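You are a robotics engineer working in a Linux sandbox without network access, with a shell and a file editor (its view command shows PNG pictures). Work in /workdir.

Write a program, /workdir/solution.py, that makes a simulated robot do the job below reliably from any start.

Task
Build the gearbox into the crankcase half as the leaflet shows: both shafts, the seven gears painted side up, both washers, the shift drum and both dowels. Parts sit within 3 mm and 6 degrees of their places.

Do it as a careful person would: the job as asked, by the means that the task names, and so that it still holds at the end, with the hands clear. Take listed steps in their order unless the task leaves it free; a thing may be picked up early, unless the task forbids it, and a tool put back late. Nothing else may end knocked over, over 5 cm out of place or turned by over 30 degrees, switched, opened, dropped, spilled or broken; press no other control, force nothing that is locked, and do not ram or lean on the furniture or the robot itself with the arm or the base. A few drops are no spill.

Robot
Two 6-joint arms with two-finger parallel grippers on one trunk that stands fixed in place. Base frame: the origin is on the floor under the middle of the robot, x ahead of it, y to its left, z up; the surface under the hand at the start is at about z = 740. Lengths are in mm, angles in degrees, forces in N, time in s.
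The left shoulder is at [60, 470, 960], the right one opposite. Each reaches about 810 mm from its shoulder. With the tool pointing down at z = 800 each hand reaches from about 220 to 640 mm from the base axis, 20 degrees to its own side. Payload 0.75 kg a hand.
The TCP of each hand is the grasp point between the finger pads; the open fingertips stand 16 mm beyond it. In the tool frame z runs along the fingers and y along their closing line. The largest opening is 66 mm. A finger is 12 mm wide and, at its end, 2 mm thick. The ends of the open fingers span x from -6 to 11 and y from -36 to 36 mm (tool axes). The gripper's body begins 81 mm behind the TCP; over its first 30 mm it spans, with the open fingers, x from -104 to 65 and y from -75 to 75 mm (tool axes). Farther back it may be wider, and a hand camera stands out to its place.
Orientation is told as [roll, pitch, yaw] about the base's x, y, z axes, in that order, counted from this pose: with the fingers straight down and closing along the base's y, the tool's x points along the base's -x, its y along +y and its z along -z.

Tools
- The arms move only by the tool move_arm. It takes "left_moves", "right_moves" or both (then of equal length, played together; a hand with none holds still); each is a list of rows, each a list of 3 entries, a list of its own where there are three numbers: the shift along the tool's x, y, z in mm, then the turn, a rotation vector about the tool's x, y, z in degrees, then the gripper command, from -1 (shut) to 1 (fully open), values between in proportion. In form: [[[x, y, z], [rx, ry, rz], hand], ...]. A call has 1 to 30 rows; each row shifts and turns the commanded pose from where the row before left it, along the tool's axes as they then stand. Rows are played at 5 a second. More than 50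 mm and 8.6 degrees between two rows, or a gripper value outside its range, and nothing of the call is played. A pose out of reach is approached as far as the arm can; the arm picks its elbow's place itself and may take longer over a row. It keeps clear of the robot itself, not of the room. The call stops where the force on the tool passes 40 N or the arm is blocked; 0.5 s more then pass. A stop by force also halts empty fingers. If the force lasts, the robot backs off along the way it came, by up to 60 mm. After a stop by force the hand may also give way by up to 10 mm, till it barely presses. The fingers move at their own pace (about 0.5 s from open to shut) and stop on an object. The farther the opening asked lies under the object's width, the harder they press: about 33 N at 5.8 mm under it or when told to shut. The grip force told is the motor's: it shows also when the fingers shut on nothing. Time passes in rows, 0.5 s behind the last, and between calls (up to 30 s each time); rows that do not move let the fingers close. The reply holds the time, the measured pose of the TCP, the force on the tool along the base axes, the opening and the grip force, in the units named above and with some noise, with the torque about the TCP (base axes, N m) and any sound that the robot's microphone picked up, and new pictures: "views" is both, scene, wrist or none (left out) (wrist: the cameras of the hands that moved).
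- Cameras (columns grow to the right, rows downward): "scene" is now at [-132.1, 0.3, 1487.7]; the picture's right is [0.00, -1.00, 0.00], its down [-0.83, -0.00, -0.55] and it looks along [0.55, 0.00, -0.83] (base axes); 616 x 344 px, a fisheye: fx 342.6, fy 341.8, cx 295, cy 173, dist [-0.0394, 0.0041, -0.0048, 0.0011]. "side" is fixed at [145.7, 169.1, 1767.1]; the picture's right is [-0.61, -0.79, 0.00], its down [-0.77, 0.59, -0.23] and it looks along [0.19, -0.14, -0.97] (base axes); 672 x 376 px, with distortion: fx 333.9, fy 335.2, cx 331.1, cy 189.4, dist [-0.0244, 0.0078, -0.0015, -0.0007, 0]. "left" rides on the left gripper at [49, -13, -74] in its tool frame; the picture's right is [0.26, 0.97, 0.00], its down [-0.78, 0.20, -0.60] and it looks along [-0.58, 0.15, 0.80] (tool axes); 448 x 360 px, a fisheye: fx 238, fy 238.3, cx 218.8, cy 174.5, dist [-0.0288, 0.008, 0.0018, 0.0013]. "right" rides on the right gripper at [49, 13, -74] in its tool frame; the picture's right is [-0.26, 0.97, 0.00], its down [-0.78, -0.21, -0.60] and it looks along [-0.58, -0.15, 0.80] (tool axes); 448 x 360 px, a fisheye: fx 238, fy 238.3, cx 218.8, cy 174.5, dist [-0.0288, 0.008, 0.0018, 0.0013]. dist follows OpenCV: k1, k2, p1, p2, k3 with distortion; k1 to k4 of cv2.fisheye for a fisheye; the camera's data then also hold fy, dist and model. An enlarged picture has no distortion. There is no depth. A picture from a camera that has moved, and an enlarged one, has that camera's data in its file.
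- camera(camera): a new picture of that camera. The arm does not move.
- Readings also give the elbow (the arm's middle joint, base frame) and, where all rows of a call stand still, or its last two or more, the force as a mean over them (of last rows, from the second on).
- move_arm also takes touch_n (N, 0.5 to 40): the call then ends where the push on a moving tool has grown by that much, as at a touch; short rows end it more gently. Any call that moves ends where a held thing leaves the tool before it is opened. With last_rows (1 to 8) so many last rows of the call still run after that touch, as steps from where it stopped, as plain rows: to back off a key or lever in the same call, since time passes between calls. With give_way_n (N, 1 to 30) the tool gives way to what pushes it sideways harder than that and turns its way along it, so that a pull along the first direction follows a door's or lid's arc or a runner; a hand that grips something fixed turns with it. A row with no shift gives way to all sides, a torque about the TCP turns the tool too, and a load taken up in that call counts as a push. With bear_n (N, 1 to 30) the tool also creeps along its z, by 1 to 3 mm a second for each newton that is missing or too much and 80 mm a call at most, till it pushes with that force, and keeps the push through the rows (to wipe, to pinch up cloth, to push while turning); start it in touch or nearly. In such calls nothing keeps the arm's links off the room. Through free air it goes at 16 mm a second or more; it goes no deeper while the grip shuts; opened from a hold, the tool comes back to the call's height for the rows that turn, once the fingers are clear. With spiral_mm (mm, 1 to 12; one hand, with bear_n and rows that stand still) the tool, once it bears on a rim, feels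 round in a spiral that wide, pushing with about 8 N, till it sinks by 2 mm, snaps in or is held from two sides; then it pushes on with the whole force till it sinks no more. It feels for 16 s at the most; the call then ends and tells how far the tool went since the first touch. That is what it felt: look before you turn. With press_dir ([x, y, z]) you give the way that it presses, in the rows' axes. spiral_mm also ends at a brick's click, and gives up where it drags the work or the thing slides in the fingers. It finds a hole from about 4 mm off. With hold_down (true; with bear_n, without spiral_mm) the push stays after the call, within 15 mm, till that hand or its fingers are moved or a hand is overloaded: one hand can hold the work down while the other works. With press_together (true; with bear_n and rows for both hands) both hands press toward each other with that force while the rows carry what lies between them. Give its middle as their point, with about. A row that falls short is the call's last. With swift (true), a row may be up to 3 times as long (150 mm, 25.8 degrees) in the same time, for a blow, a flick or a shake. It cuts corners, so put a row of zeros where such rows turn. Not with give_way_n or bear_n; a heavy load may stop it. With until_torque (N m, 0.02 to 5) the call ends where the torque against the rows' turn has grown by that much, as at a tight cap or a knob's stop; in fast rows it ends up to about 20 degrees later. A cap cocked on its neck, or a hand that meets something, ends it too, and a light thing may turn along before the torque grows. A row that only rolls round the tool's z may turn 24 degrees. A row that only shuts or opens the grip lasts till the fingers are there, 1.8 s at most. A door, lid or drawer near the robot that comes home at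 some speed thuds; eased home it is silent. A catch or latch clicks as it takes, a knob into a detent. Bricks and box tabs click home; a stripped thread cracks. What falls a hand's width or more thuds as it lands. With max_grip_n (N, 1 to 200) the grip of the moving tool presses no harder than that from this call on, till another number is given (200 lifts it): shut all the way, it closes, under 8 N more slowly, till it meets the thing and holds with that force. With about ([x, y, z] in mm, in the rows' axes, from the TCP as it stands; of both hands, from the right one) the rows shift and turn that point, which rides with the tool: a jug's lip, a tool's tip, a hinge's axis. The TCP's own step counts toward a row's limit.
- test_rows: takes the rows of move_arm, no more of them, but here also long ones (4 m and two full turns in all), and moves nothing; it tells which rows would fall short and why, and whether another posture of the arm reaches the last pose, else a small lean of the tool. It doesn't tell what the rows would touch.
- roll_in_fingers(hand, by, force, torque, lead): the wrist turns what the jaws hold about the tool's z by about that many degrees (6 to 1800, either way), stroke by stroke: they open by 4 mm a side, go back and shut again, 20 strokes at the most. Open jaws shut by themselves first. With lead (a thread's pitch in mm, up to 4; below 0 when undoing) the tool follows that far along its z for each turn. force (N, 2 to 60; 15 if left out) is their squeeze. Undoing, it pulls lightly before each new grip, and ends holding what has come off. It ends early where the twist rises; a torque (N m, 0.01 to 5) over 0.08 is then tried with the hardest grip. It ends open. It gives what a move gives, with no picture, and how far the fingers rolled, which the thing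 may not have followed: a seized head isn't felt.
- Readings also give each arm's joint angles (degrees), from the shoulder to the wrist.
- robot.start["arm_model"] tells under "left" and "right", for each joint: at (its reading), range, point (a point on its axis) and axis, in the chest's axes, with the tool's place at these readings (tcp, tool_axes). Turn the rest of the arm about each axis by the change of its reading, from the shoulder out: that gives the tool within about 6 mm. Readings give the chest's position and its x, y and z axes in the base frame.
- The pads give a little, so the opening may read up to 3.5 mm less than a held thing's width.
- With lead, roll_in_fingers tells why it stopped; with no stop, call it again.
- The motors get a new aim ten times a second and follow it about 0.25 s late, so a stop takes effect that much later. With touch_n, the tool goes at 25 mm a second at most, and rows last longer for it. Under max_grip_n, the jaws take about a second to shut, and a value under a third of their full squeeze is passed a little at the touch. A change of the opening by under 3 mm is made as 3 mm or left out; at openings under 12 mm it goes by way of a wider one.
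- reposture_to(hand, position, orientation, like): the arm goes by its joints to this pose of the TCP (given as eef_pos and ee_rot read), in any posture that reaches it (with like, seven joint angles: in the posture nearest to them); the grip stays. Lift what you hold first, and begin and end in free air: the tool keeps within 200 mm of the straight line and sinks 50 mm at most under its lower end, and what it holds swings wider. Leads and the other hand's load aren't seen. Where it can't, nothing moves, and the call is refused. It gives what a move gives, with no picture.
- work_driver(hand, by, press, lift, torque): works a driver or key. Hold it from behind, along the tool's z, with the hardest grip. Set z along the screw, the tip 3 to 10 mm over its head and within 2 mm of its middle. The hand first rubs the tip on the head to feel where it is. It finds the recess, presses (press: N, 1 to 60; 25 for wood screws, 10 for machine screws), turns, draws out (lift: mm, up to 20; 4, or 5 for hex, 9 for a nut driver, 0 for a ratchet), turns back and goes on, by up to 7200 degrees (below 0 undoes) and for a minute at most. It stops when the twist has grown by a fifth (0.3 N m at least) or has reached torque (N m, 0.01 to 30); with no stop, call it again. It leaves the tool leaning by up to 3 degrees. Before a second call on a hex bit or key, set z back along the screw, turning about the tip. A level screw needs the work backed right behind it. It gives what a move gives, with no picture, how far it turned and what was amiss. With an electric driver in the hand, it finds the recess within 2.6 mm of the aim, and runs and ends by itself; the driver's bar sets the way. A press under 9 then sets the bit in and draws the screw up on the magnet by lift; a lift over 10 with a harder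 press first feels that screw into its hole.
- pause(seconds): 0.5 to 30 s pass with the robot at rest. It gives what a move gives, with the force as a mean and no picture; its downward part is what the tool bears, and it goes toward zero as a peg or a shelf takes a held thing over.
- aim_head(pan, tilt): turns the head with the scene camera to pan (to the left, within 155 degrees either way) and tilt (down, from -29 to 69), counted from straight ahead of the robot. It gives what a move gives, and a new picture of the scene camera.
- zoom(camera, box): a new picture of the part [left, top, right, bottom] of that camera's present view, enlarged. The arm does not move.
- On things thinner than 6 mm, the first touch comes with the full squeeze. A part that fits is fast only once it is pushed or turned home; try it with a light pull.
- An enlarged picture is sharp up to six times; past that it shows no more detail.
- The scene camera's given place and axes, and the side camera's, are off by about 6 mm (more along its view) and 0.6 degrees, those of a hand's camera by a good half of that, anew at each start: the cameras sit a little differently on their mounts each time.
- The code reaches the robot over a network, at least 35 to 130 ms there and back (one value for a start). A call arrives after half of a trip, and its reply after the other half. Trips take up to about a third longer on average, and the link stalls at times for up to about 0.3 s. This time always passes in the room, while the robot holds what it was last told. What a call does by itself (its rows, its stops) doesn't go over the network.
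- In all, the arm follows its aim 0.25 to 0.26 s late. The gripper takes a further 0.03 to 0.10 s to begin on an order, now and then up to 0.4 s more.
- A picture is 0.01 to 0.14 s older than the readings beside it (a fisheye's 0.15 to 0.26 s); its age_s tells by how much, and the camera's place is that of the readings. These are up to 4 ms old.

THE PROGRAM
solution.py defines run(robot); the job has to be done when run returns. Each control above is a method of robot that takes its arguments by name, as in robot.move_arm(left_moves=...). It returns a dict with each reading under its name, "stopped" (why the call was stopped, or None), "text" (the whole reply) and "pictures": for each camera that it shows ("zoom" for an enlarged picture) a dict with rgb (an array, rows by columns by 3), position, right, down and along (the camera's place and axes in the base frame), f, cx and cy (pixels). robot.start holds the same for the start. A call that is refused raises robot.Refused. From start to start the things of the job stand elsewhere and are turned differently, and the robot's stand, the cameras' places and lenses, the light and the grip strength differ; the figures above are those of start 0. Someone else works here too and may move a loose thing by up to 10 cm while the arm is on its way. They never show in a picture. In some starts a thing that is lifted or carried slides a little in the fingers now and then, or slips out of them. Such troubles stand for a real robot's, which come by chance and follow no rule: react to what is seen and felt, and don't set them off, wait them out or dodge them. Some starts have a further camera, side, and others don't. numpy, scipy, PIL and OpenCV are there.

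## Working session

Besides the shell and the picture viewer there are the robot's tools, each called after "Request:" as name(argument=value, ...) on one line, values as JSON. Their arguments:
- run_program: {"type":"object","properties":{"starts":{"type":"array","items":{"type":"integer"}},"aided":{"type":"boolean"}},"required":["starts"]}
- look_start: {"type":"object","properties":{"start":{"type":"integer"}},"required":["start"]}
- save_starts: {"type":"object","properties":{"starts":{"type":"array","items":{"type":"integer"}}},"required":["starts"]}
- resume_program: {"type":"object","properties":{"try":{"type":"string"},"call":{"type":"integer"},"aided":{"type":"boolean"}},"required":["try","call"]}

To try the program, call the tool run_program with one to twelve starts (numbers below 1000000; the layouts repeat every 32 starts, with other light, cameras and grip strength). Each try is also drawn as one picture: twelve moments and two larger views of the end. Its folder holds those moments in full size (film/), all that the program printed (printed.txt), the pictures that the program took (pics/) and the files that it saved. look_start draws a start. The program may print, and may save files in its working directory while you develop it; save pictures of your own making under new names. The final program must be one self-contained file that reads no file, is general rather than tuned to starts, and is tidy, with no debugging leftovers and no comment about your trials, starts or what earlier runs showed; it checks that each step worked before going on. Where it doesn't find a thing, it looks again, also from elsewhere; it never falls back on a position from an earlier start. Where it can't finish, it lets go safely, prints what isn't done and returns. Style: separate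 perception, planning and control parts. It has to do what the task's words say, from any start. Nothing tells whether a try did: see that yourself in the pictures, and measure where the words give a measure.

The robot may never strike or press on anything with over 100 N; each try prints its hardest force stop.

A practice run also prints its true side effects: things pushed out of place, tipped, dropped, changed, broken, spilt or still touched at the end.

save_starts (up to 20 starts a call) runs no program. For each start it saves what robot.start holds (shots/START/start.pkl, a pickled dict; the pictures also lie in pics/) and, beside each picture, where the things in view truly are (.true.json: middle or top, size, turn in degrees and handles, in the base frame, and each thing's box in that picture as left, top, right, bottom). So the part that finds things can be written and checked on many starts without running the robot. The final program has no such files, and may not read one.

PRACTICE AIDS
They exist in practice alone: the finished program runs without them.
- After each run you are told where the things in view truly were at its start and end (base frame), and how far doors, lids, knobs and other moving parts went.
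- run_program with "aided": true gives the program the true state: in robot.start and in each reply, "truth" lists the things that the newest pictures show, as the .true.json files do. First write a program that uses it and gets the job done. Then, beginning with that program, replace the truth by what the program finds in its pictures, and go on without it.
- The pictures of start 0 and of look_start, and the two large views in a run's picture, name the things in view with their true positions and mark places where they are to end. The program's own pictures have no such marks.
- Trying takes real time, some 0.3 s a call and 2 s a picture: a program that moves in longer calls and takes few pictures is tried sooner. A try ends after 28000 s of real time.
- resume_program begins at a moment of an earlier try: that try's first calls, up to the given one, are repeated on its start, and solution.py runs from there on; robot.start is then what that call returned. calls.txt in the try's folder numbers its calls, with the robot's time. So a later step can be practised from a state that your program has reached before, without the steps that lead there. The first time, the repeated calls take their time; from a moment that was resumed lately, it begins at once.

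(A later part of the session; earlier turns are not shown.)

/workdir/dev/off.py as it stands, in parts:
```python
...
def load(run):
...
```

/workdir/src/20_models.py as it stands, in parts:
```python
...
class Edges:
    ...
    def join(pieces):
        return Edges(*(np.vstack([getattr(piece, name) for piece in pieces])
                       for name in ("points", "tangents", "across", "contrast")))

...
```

View /workdir/start0/pics/000_scene.png

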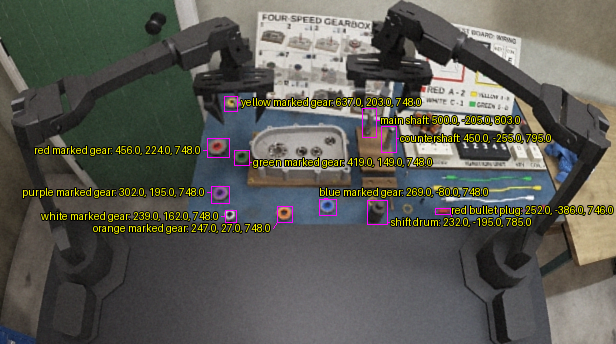

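```bash
cd /workdir && rm -f dev/ba0.pkl dev/ba1.pkl; ls runs/011_start0 runs/011_start0/film | head -40; grep -v "  move" runs/011*/trace.txt | grep -v " look " | cut -c1-220 | head -120; cat dev/truths.py; ls shots/0 shots/0/pics; cat shots/0/pics/000_scene.true.json | head -c 3000
```

```text
runs/011_start0:
calls.txt
film
film.png
log.pkl
pics
printed.txt
solution.py
trace.txt

runs/011_start0/film:
00_0s.png
01_23s.png
02_64s.png
03_88s.png
04_110s.png
05_138s.png
06_187s.png
07_233s.png
08_294s.png
09_367s.png
10_481s.png
11_588s.png
   6 plan main shaft 0.03081909726628024 ('right', array([-0.12,  0.  , -0.99]), array([ 8.23,  0.  , 56.65]))
  26 measure main shaft 155 186 174 186 [  84.88 -188.8   744.16] [0. 0. 1.] moved [-0.12  0.    0.16]
  34 at part 0.6055621496403774 [-0.76 -0.58 -0.61]
  35 gripped 16.1 [-0.93 -0.28 -0.39]
  44 held main shaft 37 54 shift [-1.28 -0.78 -0.27] turn [ 0.03 -0.98 -0.  ] w 16.1
  49 over mouth [-0.09 -0.26 -3.09]
  56 entered -0.5761715276674977 [-0.95 -0.19 -9.42]
  71 down 1.2367359811012193 [-1.77 -0.69 -0.24]
  77 measure main shaft 133 183 147 183 [ -0.72   0.22 766.04] [0. 0. 1.] moved [-0.72  0.22  0.34]
  77 seat miss [-0.72  0.22  0.34]
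  77 plan countershaft 0.14517960269668692 ('right', array([-0.12,  0.  , -0.99]), array([ 7.98,  0.  , 54.66]))
  80 measure countershaft 141 181 164 181 [  35.36 -238.6   744.05] [ 0. -0.  1.] moved [0.36 0.2  0.05]
  87 at part 0.21196245999408347 [-0.24 -0.18 -0.21]
  88 gripped 16.0 [-0.25  0.02 -0.02]
  97 held countershaft 57 66 shift [-0.5  -0.65 -0.62] turn [-0.04 -1.22  0.01] w 16.0
 106 over mouth [-0.81 -1.05 -3.14]
 111 entered 0.4459464050491988 [ -1.61  -0.06 -10.45]
 123 down 1.6244999702149698 [-2.12 -0.69 -0.62]
 129 measure countershaft 136 181 158 181 [ -0.35 -38.49 766.9 ] [ 0. -0.  1.] moved [-0.35  0.31  1.2 ]
 129 seat miss [-0.35  0.31  1.2 ]
 129 plan red gear 2.1104511090760996 ('left', array([-0.34,  0.  , -0.94]), array([ 5.14,  0.  , 17.25]))
 147 measure red gear 71 84 79 84 [ 41.1  240.57 739.98] [ 0. -0.  1.] moved [ 0.1   0.37 -0.02]
 152 at part 0.16311137823333866 [ 1.22 -0.13 -0.16]
 153 gripped 54.5 [ 0.81  0.17 -0.16]
 156 held red gear 59 75 shift [-0.6   1.07  0.02] turn [ 0.12 -0.88 -0.04] w 54.5
 162 over mouth [-0.08  0.3  -3.41]
 166 entered -0.6129339075498592 [ -0.21   0.09 -57.39]
 174 down 0.47975277700288643 [-0.4   0.14  0.52]
 180 measure red gear 32 32 33 33 [  0.31 -38.91 784.29] [-0.  0.  1.] moved [ 0.6  -0.34  0.59]
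 180 seat miss [ 0.31 -0.11  0.59]
 180 plan yellow gear 2.101368934178204 ('left', array([ 0.34,  0.  , -0.94]), array([-0.14,  0.  , 17.25]))
 184 measure yellow gear 72 84 82 84 [221.26 219.38 739.47] [-0.  0.  1.] moved [-0.74  0.18 -0.53]
 189 at part 0.5181927116134375 [-0.11  0.64 -0.52]
 190 gripped 47.8 [-1.07  0.92 -0.75]
 193 held yellow gear 74 85 shift [ 2.22  1.26 -0.06] turn [0.03 0.18 0.01] w 47.8
 195 over mouth [ 0.62  0.22 -4.87]
 199 entered -0.10260386975596703 [ -0.25   0.37 -52.9 ]
 206 down -0.8198552223606157 [0.37 0.37 1.82]
 212 measure yellow gear 30 30 30 30 [ -0.72 -38.83 799.11] [ 0. -0.  1.] moved [-0.44 -0.26  0.41]
 212 seat miss [-0.72 -0.03  0.41]
 212 plan green gear 1.3762150897921732 ('left', array([-0.34,  0.  , -0.94]), array([ 5.14,  0.  , 17.25]))
 216 measure green gear 68 84 68 84 [  4.57 165.04 739.79] [ 0. -0.  1.] moved [ 0.57 -0.16 -0.21]
 223 at part 0.44201283728591534 [ 0.28 -0.6  -0.44]
 224 gripped 41.5 [-0.4   0.89 -0.19]
 227 held green gear 55 75 shift [-0.97  1.36  0.32] turn [-0.2  -0.84  0.07] w 41.5
 232 over mouth [ 0.04  0.26 -3.06]
 235 entered 0.04685191722796844 [ -0.2   -0.28 -48.05]
 247 down 2.1829830961772814 [-1.79  1.01 -1.18]
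 253 measure green gear 29 30 29 29 [  0.37 -39.22 814.47] [-0.  0.  1.] moved [ 0.66 -0.65  0.77]
 253 seat miss [ 0.37 -0.42  0.77]
 253 plan blue gear 0.19231884995963577 ('right', array([ 0.,  0., -1.]), array([ 2.5,  0. , 16.5]))
 257 measure blue gear 66 84 84 84 [-145.09  -62.85  740.54] [-0. -0.  1.] moved [0.91 0.95 0.54]
 265 at part 0.39922902490752676 [ 1.24  1.29 -0.4 ]
 266 gripped 34.7 [ 0.1   1.98 -0.22]
 269 held blue gear 54 84 shift [-0.07 -0.72  0.78] turn [ 0.02 -0.63 -0.  ] w 34.7
 271 over mouth [-0.1   0.28 -3.1 ]
 274 entered -0.28892698556217056 [  0.02   0.54 -32.71]
 288 down 1.1644020431220952 [-1.91 -0.82 -0.16]
 294 measure blue gear 33 33 34 34 [ -0.47 -38.32 829.71] [-0. -0.  1.] moved [-0.18  0.25  1.01]
 294 seat miss [-0.47  0.48  1.01]
 294 plan white gear 0.8938976445828886 ('left', array([-0.24,  0.  , -0.97]), array([ 4.27,  0.  , 17.12]))
 298 measure white gear 68 80 75 80 [-176.95  177.11  740.04] [-0.  0.  1.] moved [-0.95 -1.09  0.04]
 306 at part 0.06560108403346021 [-0.81  0.73 -0.07]
 307 gripped 26.2 [-0.49  0.25  0.13]
 310 held white gear 60 74 shift [ 1.48  1.28 -0.4 ] turn [ 0.02 -0.34 -0.  ] w 26.2
 313 over mouth [ 0.13 -0.22 -1.69]
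 315 entered -1.8153082616997835 [  0.61  -0.94 -77.18]
 332 down 2.2364020669946285 [-1.98  1.17 -1.24]
 338 measure white gear 25 27 26 26 [  0.36  -0.25 800.6 ] [ 0. -0.  1.] moved [ 0.5  -0.91  1.9 ]
 338 seat miss [ 0.36 -0.25  1.9 ]
 338 plan orange gear 0.5903166479973299 ('right', array([-0.12,  0.  , -0.99]), array([ 3.33,  0.  , 16.76]))
 342 measure orange gear 75 84 84 84 [-168.43   43.56  739.69] [-0.  0.  1.] moved [-0.43  0.36 -0.31]
 357 at part 1.100727233704788 [-0.1  -1.35 -1.1 ]
 358 gripped 33.0 [ 0.58  0.54 -1.01]
 361 held orange gear 72 84 shift [ 1.2  -0.71  0.11] turn [-0.04 -0.96  0.01] w 33.0
 364 over mouth [ 0.05  0.32 -2.38]
 369 entered -2.6128180958373832 [ -0.13   0.02 -61.39]
 386 down 1.6000843438607717 [-1.55 -0.62 -0.6 ]
 392 measure orange gear 33 33 32 32 [ -0.45   0.73 814.81] [-0. -0.  1.] moved [-0.31  0.08  1.11]
 392 seat miss [-0.45  0.73  1.11]
 392 plan purple gear 0.600385708347589 ('left', array([-0.24,  0.  , -0.97]), array([ 4.27,  0.  , 17.12]))
 396 measure purple gear 69 84 72 84 [-112.94  210.83  739.54] [-0. -0.  1.] moved [ 0.06 -0.37 -0.46]
 409 at part 0.39325347896976837 [-0.26  0.02 -0.39]
 410 gripped 39.5 [ 0.98 -0.15 -0.3 ]
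 413 held purple gear 51 83 shift [-0.04  1.38 -0.17] turn [-0.16 -0.68  0.04] w 39.5
 420 over mouth [-0.25  0.34 -5.54]
 425 entered 0.518707011991637 [ -0.21   0.2  -49.52]
 437 down 2.1063556535450516 [-1.74  1.23 -1.11]
 443 measure purple gear 35 35 34 34 [  0.43  -0.57 829.56] [-0.01  0.    1.  ] moved [ 0.57 -1.23  0.86]
 443 seat miss [ 0.43 -0.57  0.86]
 443 plan countershaft's washer 0.8771193005998758 ('right', array([ 0.,  0., -1.]), array([ 2.5,  0. , 15. ]))
 447 measure countershaft's washer 80 81 56 81 [-133.39 -184.1   747.98] [ 0. -0.  1.] moved [-0.39 -0.3   0.98]
 455 at part 0.40147627135900166 [0.3  0.64 1.1 ]
 456 gripped 26.2 [-0.38 -0.22  1.8 ]
 459 held countershaft's washer 40 70 shift [ 2.8  -0.41 -0.13] turn [-0.33 -2.07  0.01] w 26.2
 462 over mouth [ 0.39  0.54 -2.96]
 465 entered -0.21246885907396518 [ -0.48  -0.47 -13.79]
 467 down 0.6893451386818015 [-0.79  0.25  0.31]
 473 measure countershaft's washer 32 43 33 45 [ -0.68 -38.62 846.75] [-0.01 -0.01  1.  ] moved [-0.4  -0.05  3.05]
 473 seat miss [-0.68  0.18  3.05]
 473 plan main shaft's washer 1.0129488957622321 ('right', array([-0.12,  0.  , -0.99]), array([ 4.58,  0.  , 15.57]))
 476 measure main shaft's washer 81 81 63 81 [-151.79 -277.07  740.75] [ 0. -0.  1.] moved [-0.79 -0.27  0.75]
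 487 STOPPED stopped in row 1 (right hand): the force on the tool passed its limit at 46 N (the readings are from after the stop); the commanded pose is now the measured one
 488 TROUBLE stopped in row 1 (right hand): the force on the tool passed its limit at 46 N (the readings are from after the stop); the commanded pose is now the measured one
import json,glob,pickle
for i in range(32):
    T={}
    for f in glob.glob(f'shots/{i}/pics/*.true.json'):
        for t in json.load(open(f))['things']:
            T[(t['name'],tuple(t['centre']))]=t
    s=pickle.load(open(f'shots/{i}/start.pkl','rb'))
    print(i,s['left_eef_pos'],s['right_eef_pos'],s['chest position'],s['head pan, tilt'], s['pictures']['scene']['position'])
    print('   ', '; '.join(f"{k[0].replace(' marked gear','')} {[int(v) for v in k[1]]}"+(f" tilt{t['tilt']}" if t['tilt'] else '') for k,t in sorted(T.items())))
shots/0:
pics
start.pkl

shots/0/pics:
000_left.json
000_left.png
000_left.true.json
000_right.json
000_right.png
000_right.true.json
000_scene.json
000_scene.png
000_scene.true.json
000_side.json
000_side.png
000_side.true.json
{"time_s": 0.0, "things": [{"name": "main shaft", "centre": [500.0, -205.0, 803.0], "size": [21.0, 21.0, 118.0], "yaw": 90.0, "tilt": 0, "foot_top_z": [744.0, 862.0], "box": [362, 108, 376, 137]}, {"name": "countershaft", "centre": [450.0, -255.0, 795.0], "size": [25.0, 25.0, 102.0], "yaw": 90.0, "tilt": 0, "foot_top_z": [744.0, 846.0], "box": [381, 126, 396, 152]}, {"name": "red marked gear", "centre": [456.0, 224.0, 748.0], "size": [56.0, 56.0, 15.0], "yaw": 156.0, "tilt": 0, "foot_top_z": [740.0, 755.0], "box": [207, 138, 229, 157]}, {"name": "yellow marked gear", "centre": [637.0, 203.0, 748.0], "size": [49.0, 49.0, 15.0], "yaw": -73.0, "tilt": 0, "foot_top_z": [740.0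, 755.0], "box": [224, 96, 237, 111]}, {"name": "green marked gear", "centre": [419.0, 149.0, 748.0], "size": [42.0, 42.0, 15.0], "yaw": -180.0, "tilt": 0, "foot_top_z": [740.0, 755.0], "box": [234, 150, 249, 165]}, {"name": "blue marked gear", "centre": [269.0, -80.0, 748.0], "size": [36.0, 36.0, 15.0], "yaw": -63.0, "tilt": 0, "foot_top_z": [740.0, 755.0], "box": [319, 199, 336, 215]}, {"name": "white marked gear", "centre": [239.0, 162.0, 748.0], "size": [27.0, 27.0, 15.0], "yaw": 0.0, "tilt": 0, "foot_top_z": [740.0, 755.0], "box": [225, 210, 236, 222]}, {"name": "orange marked gear", "centre": [247.0, 27.0, 748.0], "size": [34.0, 34.0, 15.0], "yaw": -61.0, "tilt": 0, "foot_top_z": [740.0, 755.0], "box": [277, 206, 292, 222]}, {"name": "purple marked gear", "centre": [302.0, 195.0, 748.0], "size": [41.0, 41.0, 15.0], "yaw": 158.0, "tilt": 0, "foot_top_z": [740.0, 755.0], "box": [211, 186, 229, 203]}, {"name": "thrust washer", "centre": [282.0, -200.0, 748.0], "size": [28.0, 27.0, 2.0], "yaw": 90.0, "tilt": 0, "foot_top_z": [747.0, 749.0]}, {"name": "case dowel", "centre": [282.0, -336.0, 750.0], "size": [10.0, 10.0, 20.0], "yaw": 117.0, "tilt": 0, "foot_top_z": [740.0, 760.0]}, {"name": "thrust washer", "centre": [264.0, -293.0, 741.0], "size": [28.0, 27.0, 2.0], "yaw": 56.0, "tilt": 0, "foot_top_z": [740.0, 742.0]}, {"name": "case dowel", "centre": [366.0, -306.0, 750.0], "size": [10.0, 10.0, 20.0], "yaw": 103.0, "tilt": 0, "foot_top_z": [740.0, 760.0]}, {"name": "shift drum", "centre": [232.0, -195.0, 785.0], "size": [35.0, 35.0, 91.0], "yaw": 158.0, "tilt": 0, "foot_top_z": [740.0, 831.0], "box": [367, 200, 387, 224]}, {"name": "yellow bullet plug", "centre": [324.0, -386.0, 746.0], "size": [12.0, 12.0, 40.0], "yaw": 0.0, "tilt": 90, "foot_top_z": [738.0, 753.0]},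 {"name": "red bullet plug", "centre": [252.0, -386.0, 746.0], "size": [12.0, 12.0, 40.0], "yaw": 0.0, "tilt": 90, "foot_top_z": [738.0, 753.0], "box": [435, 208, 450, 214]}]}
```

```bash
cd /workdir && python3 - <<'E'
import json,glob,pickle,numpy as np
for i in range(32):
    T={}
    for f in glob.glob(f'shots/{i}/pics/*.true.json'):
        for t in json.load(open(f))['things']:
            T[(t['name'],tuple(t['centre']))]=t
    ms=[k[1] for k in T if k[0]=='main shaft']
    if not ms: print(i,'no main'); continue
    O=np.array(ms[0])*[1,1,0]+[-85,188.8,0]
    print(i,O[:2].astype(int), '; '.join(f"{k[0].replace(' marked gear','').replace('thrust ','').replace('case ','').replace('shift ','')} {[int(v) for v in (np.array(k[1])-O)]}".replace(', 748]',']').replace(', ',',')+(f" t{t['tilt']}" if t['tilt'] else '') for k,t in sorted(T.items()) if 'plug' not in k[0] and 'shaft' not in k[0]))
E
```

```text
0 [415 -16] blue [-146,-63]; dowel [-133,-319,750]; dowel [-49,-289,750]; green [4,165]; orange [-168,43]; purple [-113,211]; red [41,240]; drum [-183,-178,785]; washer [-151,-276,741]; washer [-133,-183]; white [-176,178]; yellow [222,219]
1 [465 -66] blue [-156,257]; dowel [-182,93,750]; dowel [-65,-312,750]; green [-95,248]; orange [-142,-81]; purple [-111,20]; red [-3,187]; drum [140,-272,785]; washer [-171,-267,741]; washer [-135,-138,741]; white [-176,-17]; yellow [-137,175]
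2 [465  33] blue [-34,203]; dowel [-172,-119,750]; dowel [-136,-287,750]; green [-108,229]; orange [-138,79]; purple [-115,14]; red [102,182]; drum [-194,-316,785]; washer [-155,-157,741]; washer [-128,-229] t30; white [-179,-75]; yellow [113,275]
3 [465 133] blue [-37,218]; dowel [-194,-153,750]; green [-168,265]; orange [-192,169]; purple [-157,107]; red [37,199]; drum [-163,-20,785]; washer [-182,-232,741]; washer [-130,-186]; white [-121,-118]; yellow [-108,182]
4 [465 -66] blue [-93,245]; dowel [-67,180,750]; dowel [92,-271,750]; green [-12,176]; orange [-180,256]; purple [-187,62]; red [75,250]; drum [-69,-178,767] t90; washer [-157,-275,741]; washer [-144,-75,741]; white [-123,39]; yellow [-22,247]
5 [465  33] blue [128,64]; dowel [-174,12,750]; dowel [-170,83,750]; green [30,205]; orange [-155,126]; purple [-158,-55]; red [118,197]; drum [-98,-307,785]; washer [-151,-252,741]; washer [-129,-182]; white [-147,-122]; yellow [-70,212]
6 [465  33] blue [-98,232]; dowel [-177,-32,750]; dowel [-107,-296,750]; green [-158,25]; orange [-151,169]; purple [-130,-94]; red [92,267]; drum [-180,-170,785]; washer [-177,-248,741]; washer [-130,-166,741]; white [60,177]; yellow [-5,210]
7 [465  33] blue [-133,242]; dowel [-174,-79,750]; dowel [-115,-84,750]; green [-166,160]; orange [72,280]; purple [-156,33]; red [109,184]; drum [-171,-124,785]; washer [-160,-184,745] t18; washer [-131,-252,741]; white [-161,95]; yellow [-48,234]
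8 [ 515 -116] blue [-127,143]; dowel [-153,-9,750]; dowel [-54,-240,750]; green [16,228]; orange [-126,64]; purple [-171,278]; red [-86,242]; drum [-141,-313,785]; washer [-152,-166,741]; washer [-141,-103,741]; white [-190,202]; yellow [104,184]
9 [465  33] blue [-151,125]; dowel [121,-134,750]; dowel [156,-253,750]; green [-7,176]; orange [-137,201]; purple [-144,-11]; red [80,194]; drum [-75,-297,785]; washer [-155,-219,745] t16; washer [-155,-166,741]; white [-166,-105]; yellow [-43,279]
10 [465 -66] blue [40,193]; dowel [-170,-244,750]; dowel [121,-58,750]; green [-159,-27]; orange [107,121]; purple [-188,-159]; red [129,222]; drum [-98,-295,785]; washer [-133,-233]; washer [-128,-142,741]; white [-49,250]; yellow [-131,156]
11 [ 415 -116] blue [-103,255]; dowel [130,4,750]; gearbox leaflet [279,55,873]; green [-80,186]; orange [-152,158]; purple [-131,-92]; red [101,193]; drum [-113,48,785]; washer [-151,-239,746] t22; washer [-131,-161,741]; white [-44,244]; yellow [24,227]
12 [465  33] blue [-161,101]; dowel [-128,-118,750]; dowel [136,-272,750]; gearbox leaflet [284,5,873]; green [-49,188]; orange [-186,167]; purple [-153,-32]; red [94,239]; drum [148,-105,757] t90; washer [-145,-163,741]; washer [-81,-303,741]; white [-102,194]; yellow [4,254]
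13 [465  33] blue [-93,233]; dowel [-163,-98,750]; dowel [-97,-293,750]; green [-134,139]; orange [-13,173]; purple [-142,-8]; red [86,230]; drum [15,-289,785]; washer [-168,-180,745] t17; washer [-153,-257,741]; white [-136,52]; yellow [-3,259]
14 [ 415 -116] blue [-175,133]; dowel [-143,-272,750]; dowel [-118,74,750]; green [-113,235]; orange [-138,-16]; purple [-151,-88]; red [119,219]; drum [-13,-139,786] t19; washer [-151,-161,741]; washer [-86,-304,741]; white [-45,199]; yellow [33,242]
15 [ 465 -116] blue [-122,270]; dowel [-167,-291,750]; dowel [151,-220,750]; green [-92,195]; orange [-164,-27]; purple [-160,-117]; red [85,196]; drum [-83,-303,785]; washer [-138,-238,747] t27; washer [-130,-180]; white [-136,128]; yellow [-4,245]
16 [465 -66] blue [-47,165]; dowel [-182,-68,750]; gearbox leaflet [235,-15,873]; green [60,259]; orange [-156,166]; purple [-143,6]; red [87,189]; drum [-115,-90,785]; washer [-165,-184,745] t18; washer [-118,-277,741]; white [-170,228]; yellow [-25,230]
17 [465  33] blue [-142,108]; dowel [-181,10,750]; green [-114,245]; orange [-14,183]; purple [-139,-86]; red [91,236]; drum [-186,-216,785]; washer [-139,-282,741]; washer [-122,-163,741]; white [-173,175]; yellow [2,250]
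18 [465 -16] blue [-148,199]; dowel [-187,-307,750]; dowel [-126,-51,750]; green [117,244]; orange [-183,0]; purple [-113,-6]; red [56,170]; drum [-167,-150,785]; washer [-144,-142,741]; washer [-126,-276,741]; white [-178,146]; yellow [-45,238]
19 [465 -16] blue [-102,254]; dowel [-158,-46,750]; dowel [178,-251,750]; green [-71,186]; orange [-135,-129]; purple [-164,154]; red [130,211]; drum [-46,-317,785]; washer [-154,-241,745] t19; washer [-129,-184]; white [-165,52]; yellow [4,219]
20 [465  33] blue [-192,135]; dowel [-183,-258,750]; dowel [-91,-317,750]; green [-95,209]; orange [-127,-66]; purple [-197,17]; red [88,241]; drum [114,-291,785]; washer [-174,-148,741]; washer [-140,-274,741]; white [-132,124]; yellow [12,223]
21 [515 -66] blue [-102,207]; dowel [-103,-320,750]; dowel [70,-288,750]; green [-28,186]; orange [-155,-30]; purple [-142,52]; red [111,222]; drum [-155,-119,785]; washer [-153,-182,745] t18; washer [-142,-231]; white [-142,130]; yellow [20,251]
22 [515 -66] blue [-157,225]; dowel [-76,205,750]; dowel [-74,-286,750]; green [-81,258]; orange [-136,57]; purple [-117,-44]; red [106,223]; drum [-144,-309,785]; washer [-152,-228,746] t22; washer [-151,-142,741]; white [-195,-60]; yellow [12,227]
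23 [ 465 -166] blue [-164,237]; dowel [-151,2,750]; dowel [-123,-62,750]; green [-93,268]; orange [-170,137]; purple [-160,72]; red [99,188]; drum [-117,-222,785]; washer [-173,-189,741]; washer [-133,-233]; white [-153,-132]; yellow [-23,194]
24 [415 -16] blue [-117,254]; dowel [-145,-140,750]; dowel [-62,-351,750]; green [-3,179]; orange [-75,158]; purple [-82,-303]; red [91,206]; drum [-141,95,785]; washer [-181,-195,741]; washer [-152,-96,741]; white [-161,189]; yellow [20,251]
25 [515 -66] blue [-171,117]; dowel [-149,-286,750]; dowel [-112,-106,750]; green [-147,-40]; orange [80,272]; purple [-188,37]; red [88,203]; drum [-154,-2,757] t90; washer [-181,-236,741]; washer [-166,-182,745] t18; white [-122,287]; yellow [-87,191]
26 [565 -66] blue [-48,228]; dowel [-196,91,750]; dowel [-136,-105,750]; green [-116,239]; orange [-146,127]; purple [-123,-35]; red [91,223]; drum [-189,-217,785]; washer [-127,-143,741]; washer [-55,-293,741]; white [-189,259]; yellow [20,251]
27 [415  83] blue [-52,246]; dowel [-141,50,750]; dowel [-44,-288,750]; green [-160,-29]; orange [-133,138]; purple [-60,179]; red [36,273]; drum [-118,-308,785]; washer [-159,-133,741]; washer [-149,-226,746] t22; white [-135,206]; yellow [114,181]
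28 [415  33] blue [-137,203]; dowel [-128,49,750]; dowel [141,39,750]; green [-11,275]; orange [-169,-27]; purple [-186,-98]; red [71,173]; drum [-107,-107,785]; washer [-171,-164,741]; washer [-170,-248,741]; white [-185,125]; yellow [-28,200]
29 [465  33] blue [-105,152]; dowel [-143,-86,750]; dowel [124,-13,750]; green [-169,56]; orange [-179,234]; purple [-160,-27]; red [93,214]; drum [-116,-299,785]; washer [-162,-130,741]; washer [-134,-190,746] t23; white [-111,246]; yellow [-1,228]
30 [465 -66] blue [7,256]; dowel [-132,-324,750]; dowel [-112,42,750]; green [-151,118]; orange [-168,-36]; purple [-165,41]; red [109,183]; drum [-185,-165,785]; washer [-161,-260,741]; washer [-153,-107,741]; white [-87,183]; yellow [-154,219]
31 [465  33] blue [-146,243]; dowel [-165,-291,750]; dowel [-9,-153,750]; green [-151,49]; orange [-167,-98]; purple [121,149]; red [57,278]; drum [-97,-302,785]; washer [-157,-235,745] t18; washer [-140,-162,741]; white [-102,-53]; yellow [-35,265]
```

View /workdir/runs/011_start0/film.png

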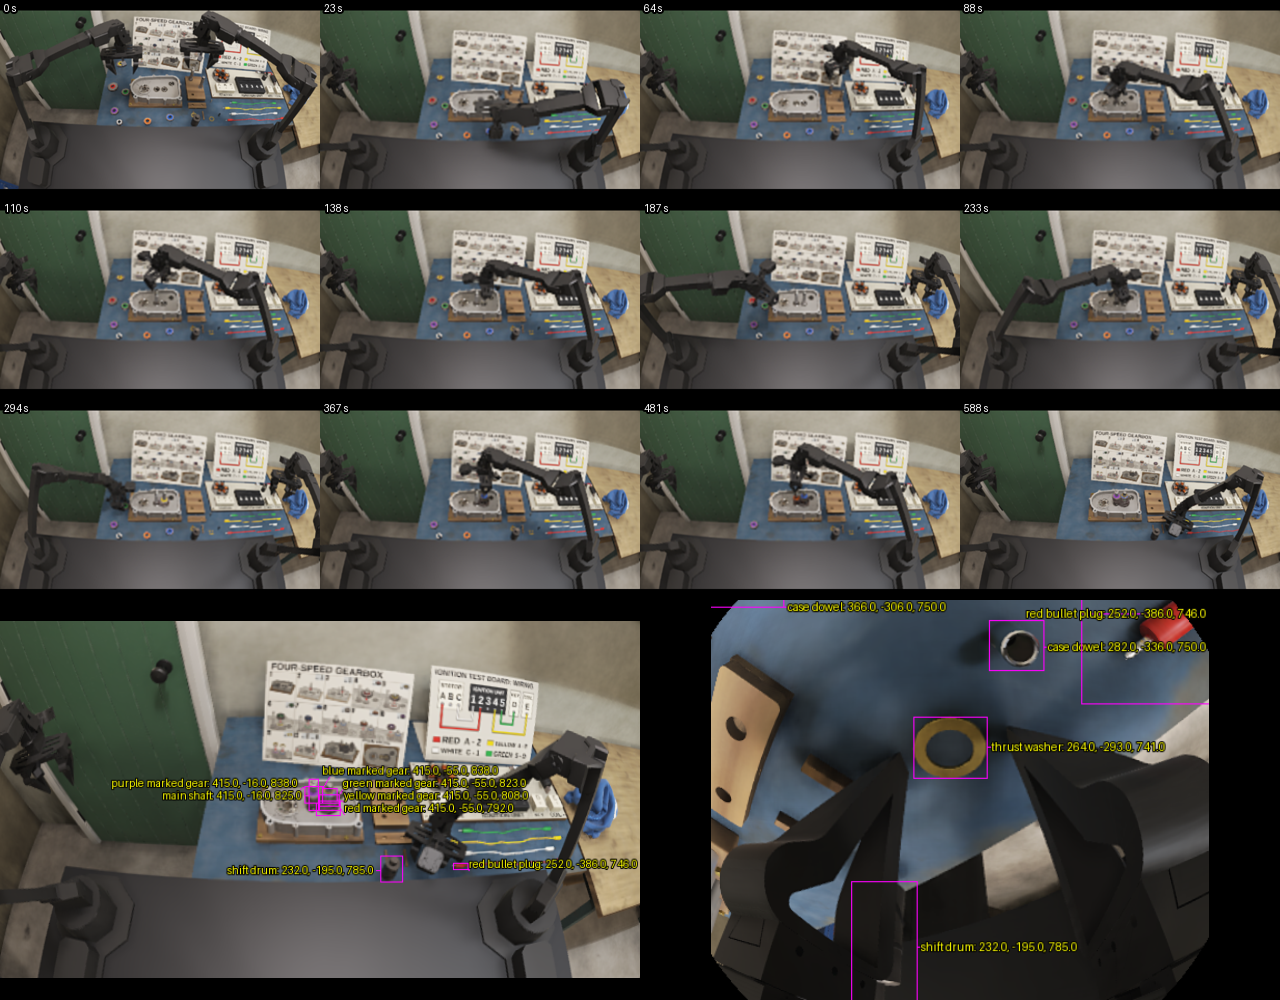

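```bash
cd /workdir && cat dev/j6.py dev/j7.py; sed -n 1,40p runs/011*/trace.txt | cut -c1-200; tail -25 runs/011*/trace.txt | cut -c1-200
```

```text
import sys; sys.path.insert(0,'/workdir/dev')
from off import *
exec(source('src/[01]*.py'))
def rd(r,h):
    R=Rotation.from_euler("xyz", r[h+"_ee_rot"], degrees=True).as_matrix()
    return Pose(r[h+"_eef_pos"],R@FINGERS_DOWN)
log,notes=load('010')
for h in SIDES:
    def cyl(P):
        d=P.p-shoulder(h); r=np.hypot(*d[:2]); u=d*[1,1,0]/r
        return np.array([r,d[2],np.degrees(np.arctan2(P.axis@u,-P.axis[2])),np.arctan2(d[1],d[0])*515])
    cmd=rd(log[0][2],h); C=[];Q=[]
    for i,(n,k,r) in enumerate(log):
        if n=='move_arm' and h+'_moves' in k:
            for s,t,g in k[h+'_moves']: cmd=cmd@Pose(s,turn(t))
            C.append(cyl(cmd)); Q.append(cyl(rd(r,h)))
    C=np.array(C[1:]).reshape(5,24,4);Q=np.array(Q[1:]).reshape(5,24,4); C0=C[0,-1]
    for j in (0,3,1):
        print(h,'axis',j)
        print('   cmd',np.round(C[0,:,j]-C0[j],1))
        for v in range(5):
            c=C[v,:,j]; q=Q[v,:,j]; best=[]
            for w in np.arange(0,2.5,0.1):
                x=c[0]; P=[]
                for ci in c: x=np.clip(x,ci-w,ci+w); P.append(x)
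                best.append(((q-P)[2:].std(),w))
            print('    ',v,np.round(q-q.mean()+c.mean()-C0[j],1),'sd %.2f w %.1f'%min(best))
import sys; sys.path.insert(0,'/workdir/dev')
from off import *
exec(source('src/[01]*.py'))
def rd(r,h):
    R=Rotation.from_euler("xyz", r[h+"_ee_rot"], degrees=True).as_matrix()
    return Pose(r[h+"_eef_pos"],R@FINGERS_DOWN)
rows=[]
for run in sys.argv[1:]:
  log,notes=load(run)
  for h in SIDES:
    cmd=rd(log[0][2],h); pq=inverse(h,cmd)
    for i,(n,k,r) in enumerate(log):
        if n=='move_arm' and h+'_moves' in k:
            cs=[inverse(h,cmd)]
            for s,t,g in k[h+'_moves']: cmd=cmd@Pose(s,turn(t)); cs.append(inverse(h,cmd))
            if r['stopped']: break
            q=inverse(h,rd(r,h)); d=np.diff(cs,axis=0); d=d[np.abs(d).max(1)>1e-3]
            if len(d)>=3 and np.abs(q-pq).max()>3:
                reach=305.85*np.sin((q[1]+11.2)*RAD)+300*np.sin((q[1]+q[2])*RAD)
                print(run,h[0],i,'reach %.0f'%reach,'q',q[1:3],'last',d[-2:].sum(0)[[0,1,2,4]],'lead',(cs[-1]-q),'w',r[h+'_width'])
            pq=q
   2     move 1 [ 266.2  524.2 1040.1] miss [-1.85  0.55  2.57] lead [-0.3  -1.46  0.27  0.    0.06 -0.13]
   4     move 1 [ 264.9 -523.5 1040.3] miss [-0.55 -1.25  2.37] lead [-0.58 -1.03  0.    0.09 -0.16 -0.41]
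   6 plan main shaft 0.03081909726628024 ('right', array([-0.12,  0.  , -0.99]), array([ 8.23,  0.  , 56.65]))
   7     move 3 [ 57.26 -54.13 924.5 ] miss [-1.44  2.36  4.42] lead [-0.06 -1.22 -0.45  0.3   0.09  0.07]
   8 look right 370 400 [-9.19 11.6  -4.5  -3.43 -1.3  -3.11]
  10     move 3 [-145.44  -52.3   931.47] miss [-2.12  1.1   6.57] lead [-0.04 -1.66  0.1  -0.01 -0.37 -0.61]
  11 look right 471 474 [ 0.18  0.82 -0.74 -0.32  0.74 -0.59]
  13     move 3 [  63.05 -138.1   940.57] miss [0.65 3.01 5.68] lead [-0.08 -1.14 -0.44  0.52 -0.08 -0.12]
  14 look right 468 487 [-1.17  1.76  1.61 -0.34 -0.1   0.29]
  15     move 3 [-109.04   21.21  927.97] miss [-1.09  3.15  7.61] lead [ 0.03 -1.3  -0.91 -0.2   0.2  -0.24]
  16 look right 426 442 [-0.84  0.23 -0.57 -0.1  -0.14  0.1 ]
  17     move 3 [-103.58 -142.44  937.29] miss [-0.42  1.57  6.53] lead [-0.07 -1.34 -0.14  0.32 -0.16 -0.46]
  18 look right 489 508 [-0.33  0.37 -0.04  0.11 -0.23  0.01]
  20     move 3 [-118.91   21.2   926.59] miss [-0.69  3.01  5.62] lead [-0.04 -1.2  -0.65 -0.22 -0.04  0.26]
  21 look right 416 422 [ 0.14  0.    0.01  0.08 -0.04  0.04]
  22     move 3 [ 60.68 -54.09 948.98] miss [-0.31  3.36  7.05] lead [-0.08 -0.98 -1.26  0.36  0.41  0.04]
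  23 look right 422 438 [ 1.33  0.71 -0.42 -0.07  0.22 -0.01]
  24     move 3 [  85.67 -190.85  904.16] miss [0.42 2.68 8.07] lead [ 0.05 -1.67 -0.22 -0.21 -0.16  0.38]
  25 look right 179 187 [ 0.91 -0.54  0.26 -0.02  0.28 -0.01]
  26 measure main shaft 155 186 174 186 [  84.88 -188.8   744.16] [0. 0. 1.] moved [-0.12  0.    0.16]
  27     move 1 [  85.48 -191.14  886.32] miss [0.4  2.92 4.94] lead [ 0.06 -0.21 -0.12  0.09 -0.26  0.13]
  28     move 1 [  85.94 -189.49  885.41] miss [0.13 1.39 0.84] lead [ 0.1  -1.05 -0.25  0.21 -0.15 -0.12]
  29     move 7 [  85.85 -189.41  809.7 ] miss [0.13 1.24 1.7 ] lead [ 0.13 -0.07 -0.42  0.03  0.12  0.02]
  30     move 1 [  84.76 -190.04  804.89] miss [1.22 1.87 2.62] lead [ 0.19 -0.25 -0.79  0.1  -0.17  0.09]
  31     move 1 [  85.28 -189.26  806.29] miss [0.74 1.12 0.75] lead [ 0.21 -1.28 -0.76  0.05 -0.08  0.09]
  32     move 1 [  85.78 -188.34  807.4 ] miss [ 0.25  0.2  -0.45] lead [ 0.15 -1.15 -0.78  0.18 -0.32 -0.03]
  33     move 1 [  87.71 -186.73  805.01] miss [-1.7  -1.41 -1.6 ] lead [ 0.02 -0.03 -0.38  0.16  0.17 -0.09]
  34     move 1 [  86.69 -187.61  802.01] miss [-0.76 -0.58 -0.59] lead [-0.09 -0.19 -0.17  0.1  -0.18 -0.17]
  34 at part 0.6055621496403774 [-0.76 -0.58 -0.61]
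  35 gripped 16.1 [-0.93 -0.28 -0.39]
  36     move 1 [  86.29 -188.25  802.19] miss [0.54 0.3  3.6 ] lead [ 0.03 -2.68 -0.81  0.14  0.18 -0.15]
  37     move 1 [  86.42 -188.19  803.69] miss [0.56 0.34 2.51] lead [ 0.02 -2.85 -0.79  0.16  0.19 -0.18]
  38     move 1 [  86.45 -188.41  806.2 ] miss [0.62 0.63 1.49] lead [ 0.   -2.89 -0.87  0.31  0.24 -0.22]
  39     move 1 [  86.36 -188.13  809.19] miss [0.68 0.41 1.02] lead [ 0.07 -2.94 -0.9   0.28  0.26 -0.23]
  40     move 1 [  86.39 -188.36  813.19] miss [0.69 0.59 0.01] lead [-0.01 -2.88 -0.94  0.27  0.22 -0.37]
  41     move 1 [  86.2  -188.19  817.28] miss [ 0.87  0.42 -0.07] lead [ 0.08 -2.85 -0.97  0.16  0.18 -0.17]
  42     move 5 [  0.31   1.32 856.99] miss [ 0.5  -0.35  3.94] lead [ 0.01 -0.5  -0.47  0.09 -0.03 -0.21]
  43 look right 246 262 [ 0.32  0.73 -0.01 -0.22  0.09 -0.04]
  44 held main shaft 37 54 shift [-1.28 -0.78 -0.27] turn [ 0.03 -0.98 -0.  ] w 16.1
  45     move 1 [  0.09   0.89 847.7 ] miss [0.31 0.7  1.79] lead [-0.07 -0.5  -0.47  0.16 -0.24 -0.18]
 466     move 1 [  2.05 -32.69 868.22] miss [-0.99 -0.5  -2.91] lead [ 0.17  0.2  -0.87  0.04  0.18  0.4 ]
 467     move 1 [  1.84 -33.42 860.22] miss [-0.81  0.22 -0.69] lead [ 0.35  0.28 -1.05 -0.02  0.33  0.51]
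 467 down 0.6893451386818015 [-0.79  0.25  0.31]
 468     move 1 [  1.95 -33.61 860.04] miss [-0.11  0.19  0.18] lead [ 0.11 -1.2  -1.28  0.07  0.4   0.12]
 470     move 4 [  1.91 -34.57 901.26] miss [0.24 0.86 1.32] lead [ 0.14 -2.51 -1.5   0.02  0.4   0.1 ]
 472 look right 295 304 [-0.27  0.2   0.09 -0.01 -0.03  0.  ]
 473 measure countershaft's washer 32 43 33 45 [ -0.68 -38.62 846.75] [-0.01 -0.01  1.  ] moved [-0.4  -0.05  3.05]
 473 seat miss [-0.68  0.18  3.05]
 473 plan main shaft's washer 1.0129488957622321 ('right', array([-0.12,  0.  , -0.99]), array([ 4.58,  0.  , 15.57]))
 474     move 3 [-147.83 -272.22  796.72] miss [-5.47 -3.25 -0.72] lead [ 0.17 -1.36 -0.04  0.29 -0.2  -0.01]
 475 look right 0 0 [0. 0. 0. 0. 0. 0.]
 476 measure main shaft's washer 81 81 63 81 [-151.79 -277.07  740.75] [ 0. -0.  1.] moved [-0.79 -0.27  0.75]
 477     move 1 [-146.38 -271.79  784.39] miss [-8.06 -4.41 -4.38] lead [ 0.54  0.09  0.09  0.14 -0.27  0.3 ]
 478     move 1 [-149.7  -273.39  778.12] miss [-4.5  -2.5  -2.15] lead [ 0.49  0.18 -0.1   0.2   0.06  0.35]
 479     move 1 [-152.45 -274.15  774.99] miss [-1.71 -1.63 -0.95] lead [ 0.5   0.08  0.05 -0.05 -0.22  0.37]
 480     move 1 [-154.08 -275.16  773.89] miss [-0.06 -0.61  0.09] lead [ 0.23 -0.56 -0.08 -0.21 -0.07  0.65]
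 481     move 1 [-154.53 -275.53  764.61] miss [ 0.32 -0.38 -0.05] lead [ 0.32  0.1  -0.13 -0.39 -0.08  1.1 ]
 482     move 1 [-154.29 -276.35  759.83] miss [0.16 0.55 0.78] lead [ 0.26 -0.02 -0.55 -0.22  0.12  0.57]
 483     move 1 [-154.01 -276.28  757.75] miss [-0.11  0.5  -1.92] lead [ 0.51  0.49 -0.65  0.06 -0.11  0.36]
 484     move 1 [-153.83 -276.07  757.75] miss [-0.31  0.32 -2.49] lead [ 0.64  0.88 -0.66 -0.04 -0.46  0.61]
 485     move 1 [-153.65 -275.86  757.65] miss [-0.49  0.1  -2.39] lead [ 0.68  1.22 -0.66 -0.03 -0.71  0.63]
 486     move 1 [-153.55 -275.76  757.65] miss [-0.59 -0.   -2.39] lead [ 0.68  1.56 -0.63  0.13 -1.02  0.35]
 487 STOPPED stopped in row 1 (right hand): the force on the tool passed its limit at 46 N (the readings are from after the stop); the commanded pose is now the measured one
 488     move 1 [-153.95 -276.41  757.84] miss [-0.18  0.65 -2.58] lead [ 0.01  0.04 -0.04 -0.02  0.01 -0.08]
 488 TROUBLE stopped in row 1 (right hand): the force on the tool passed its limit at 46 N (the readings are from after the stop); the commanded pose is now the measured one
```

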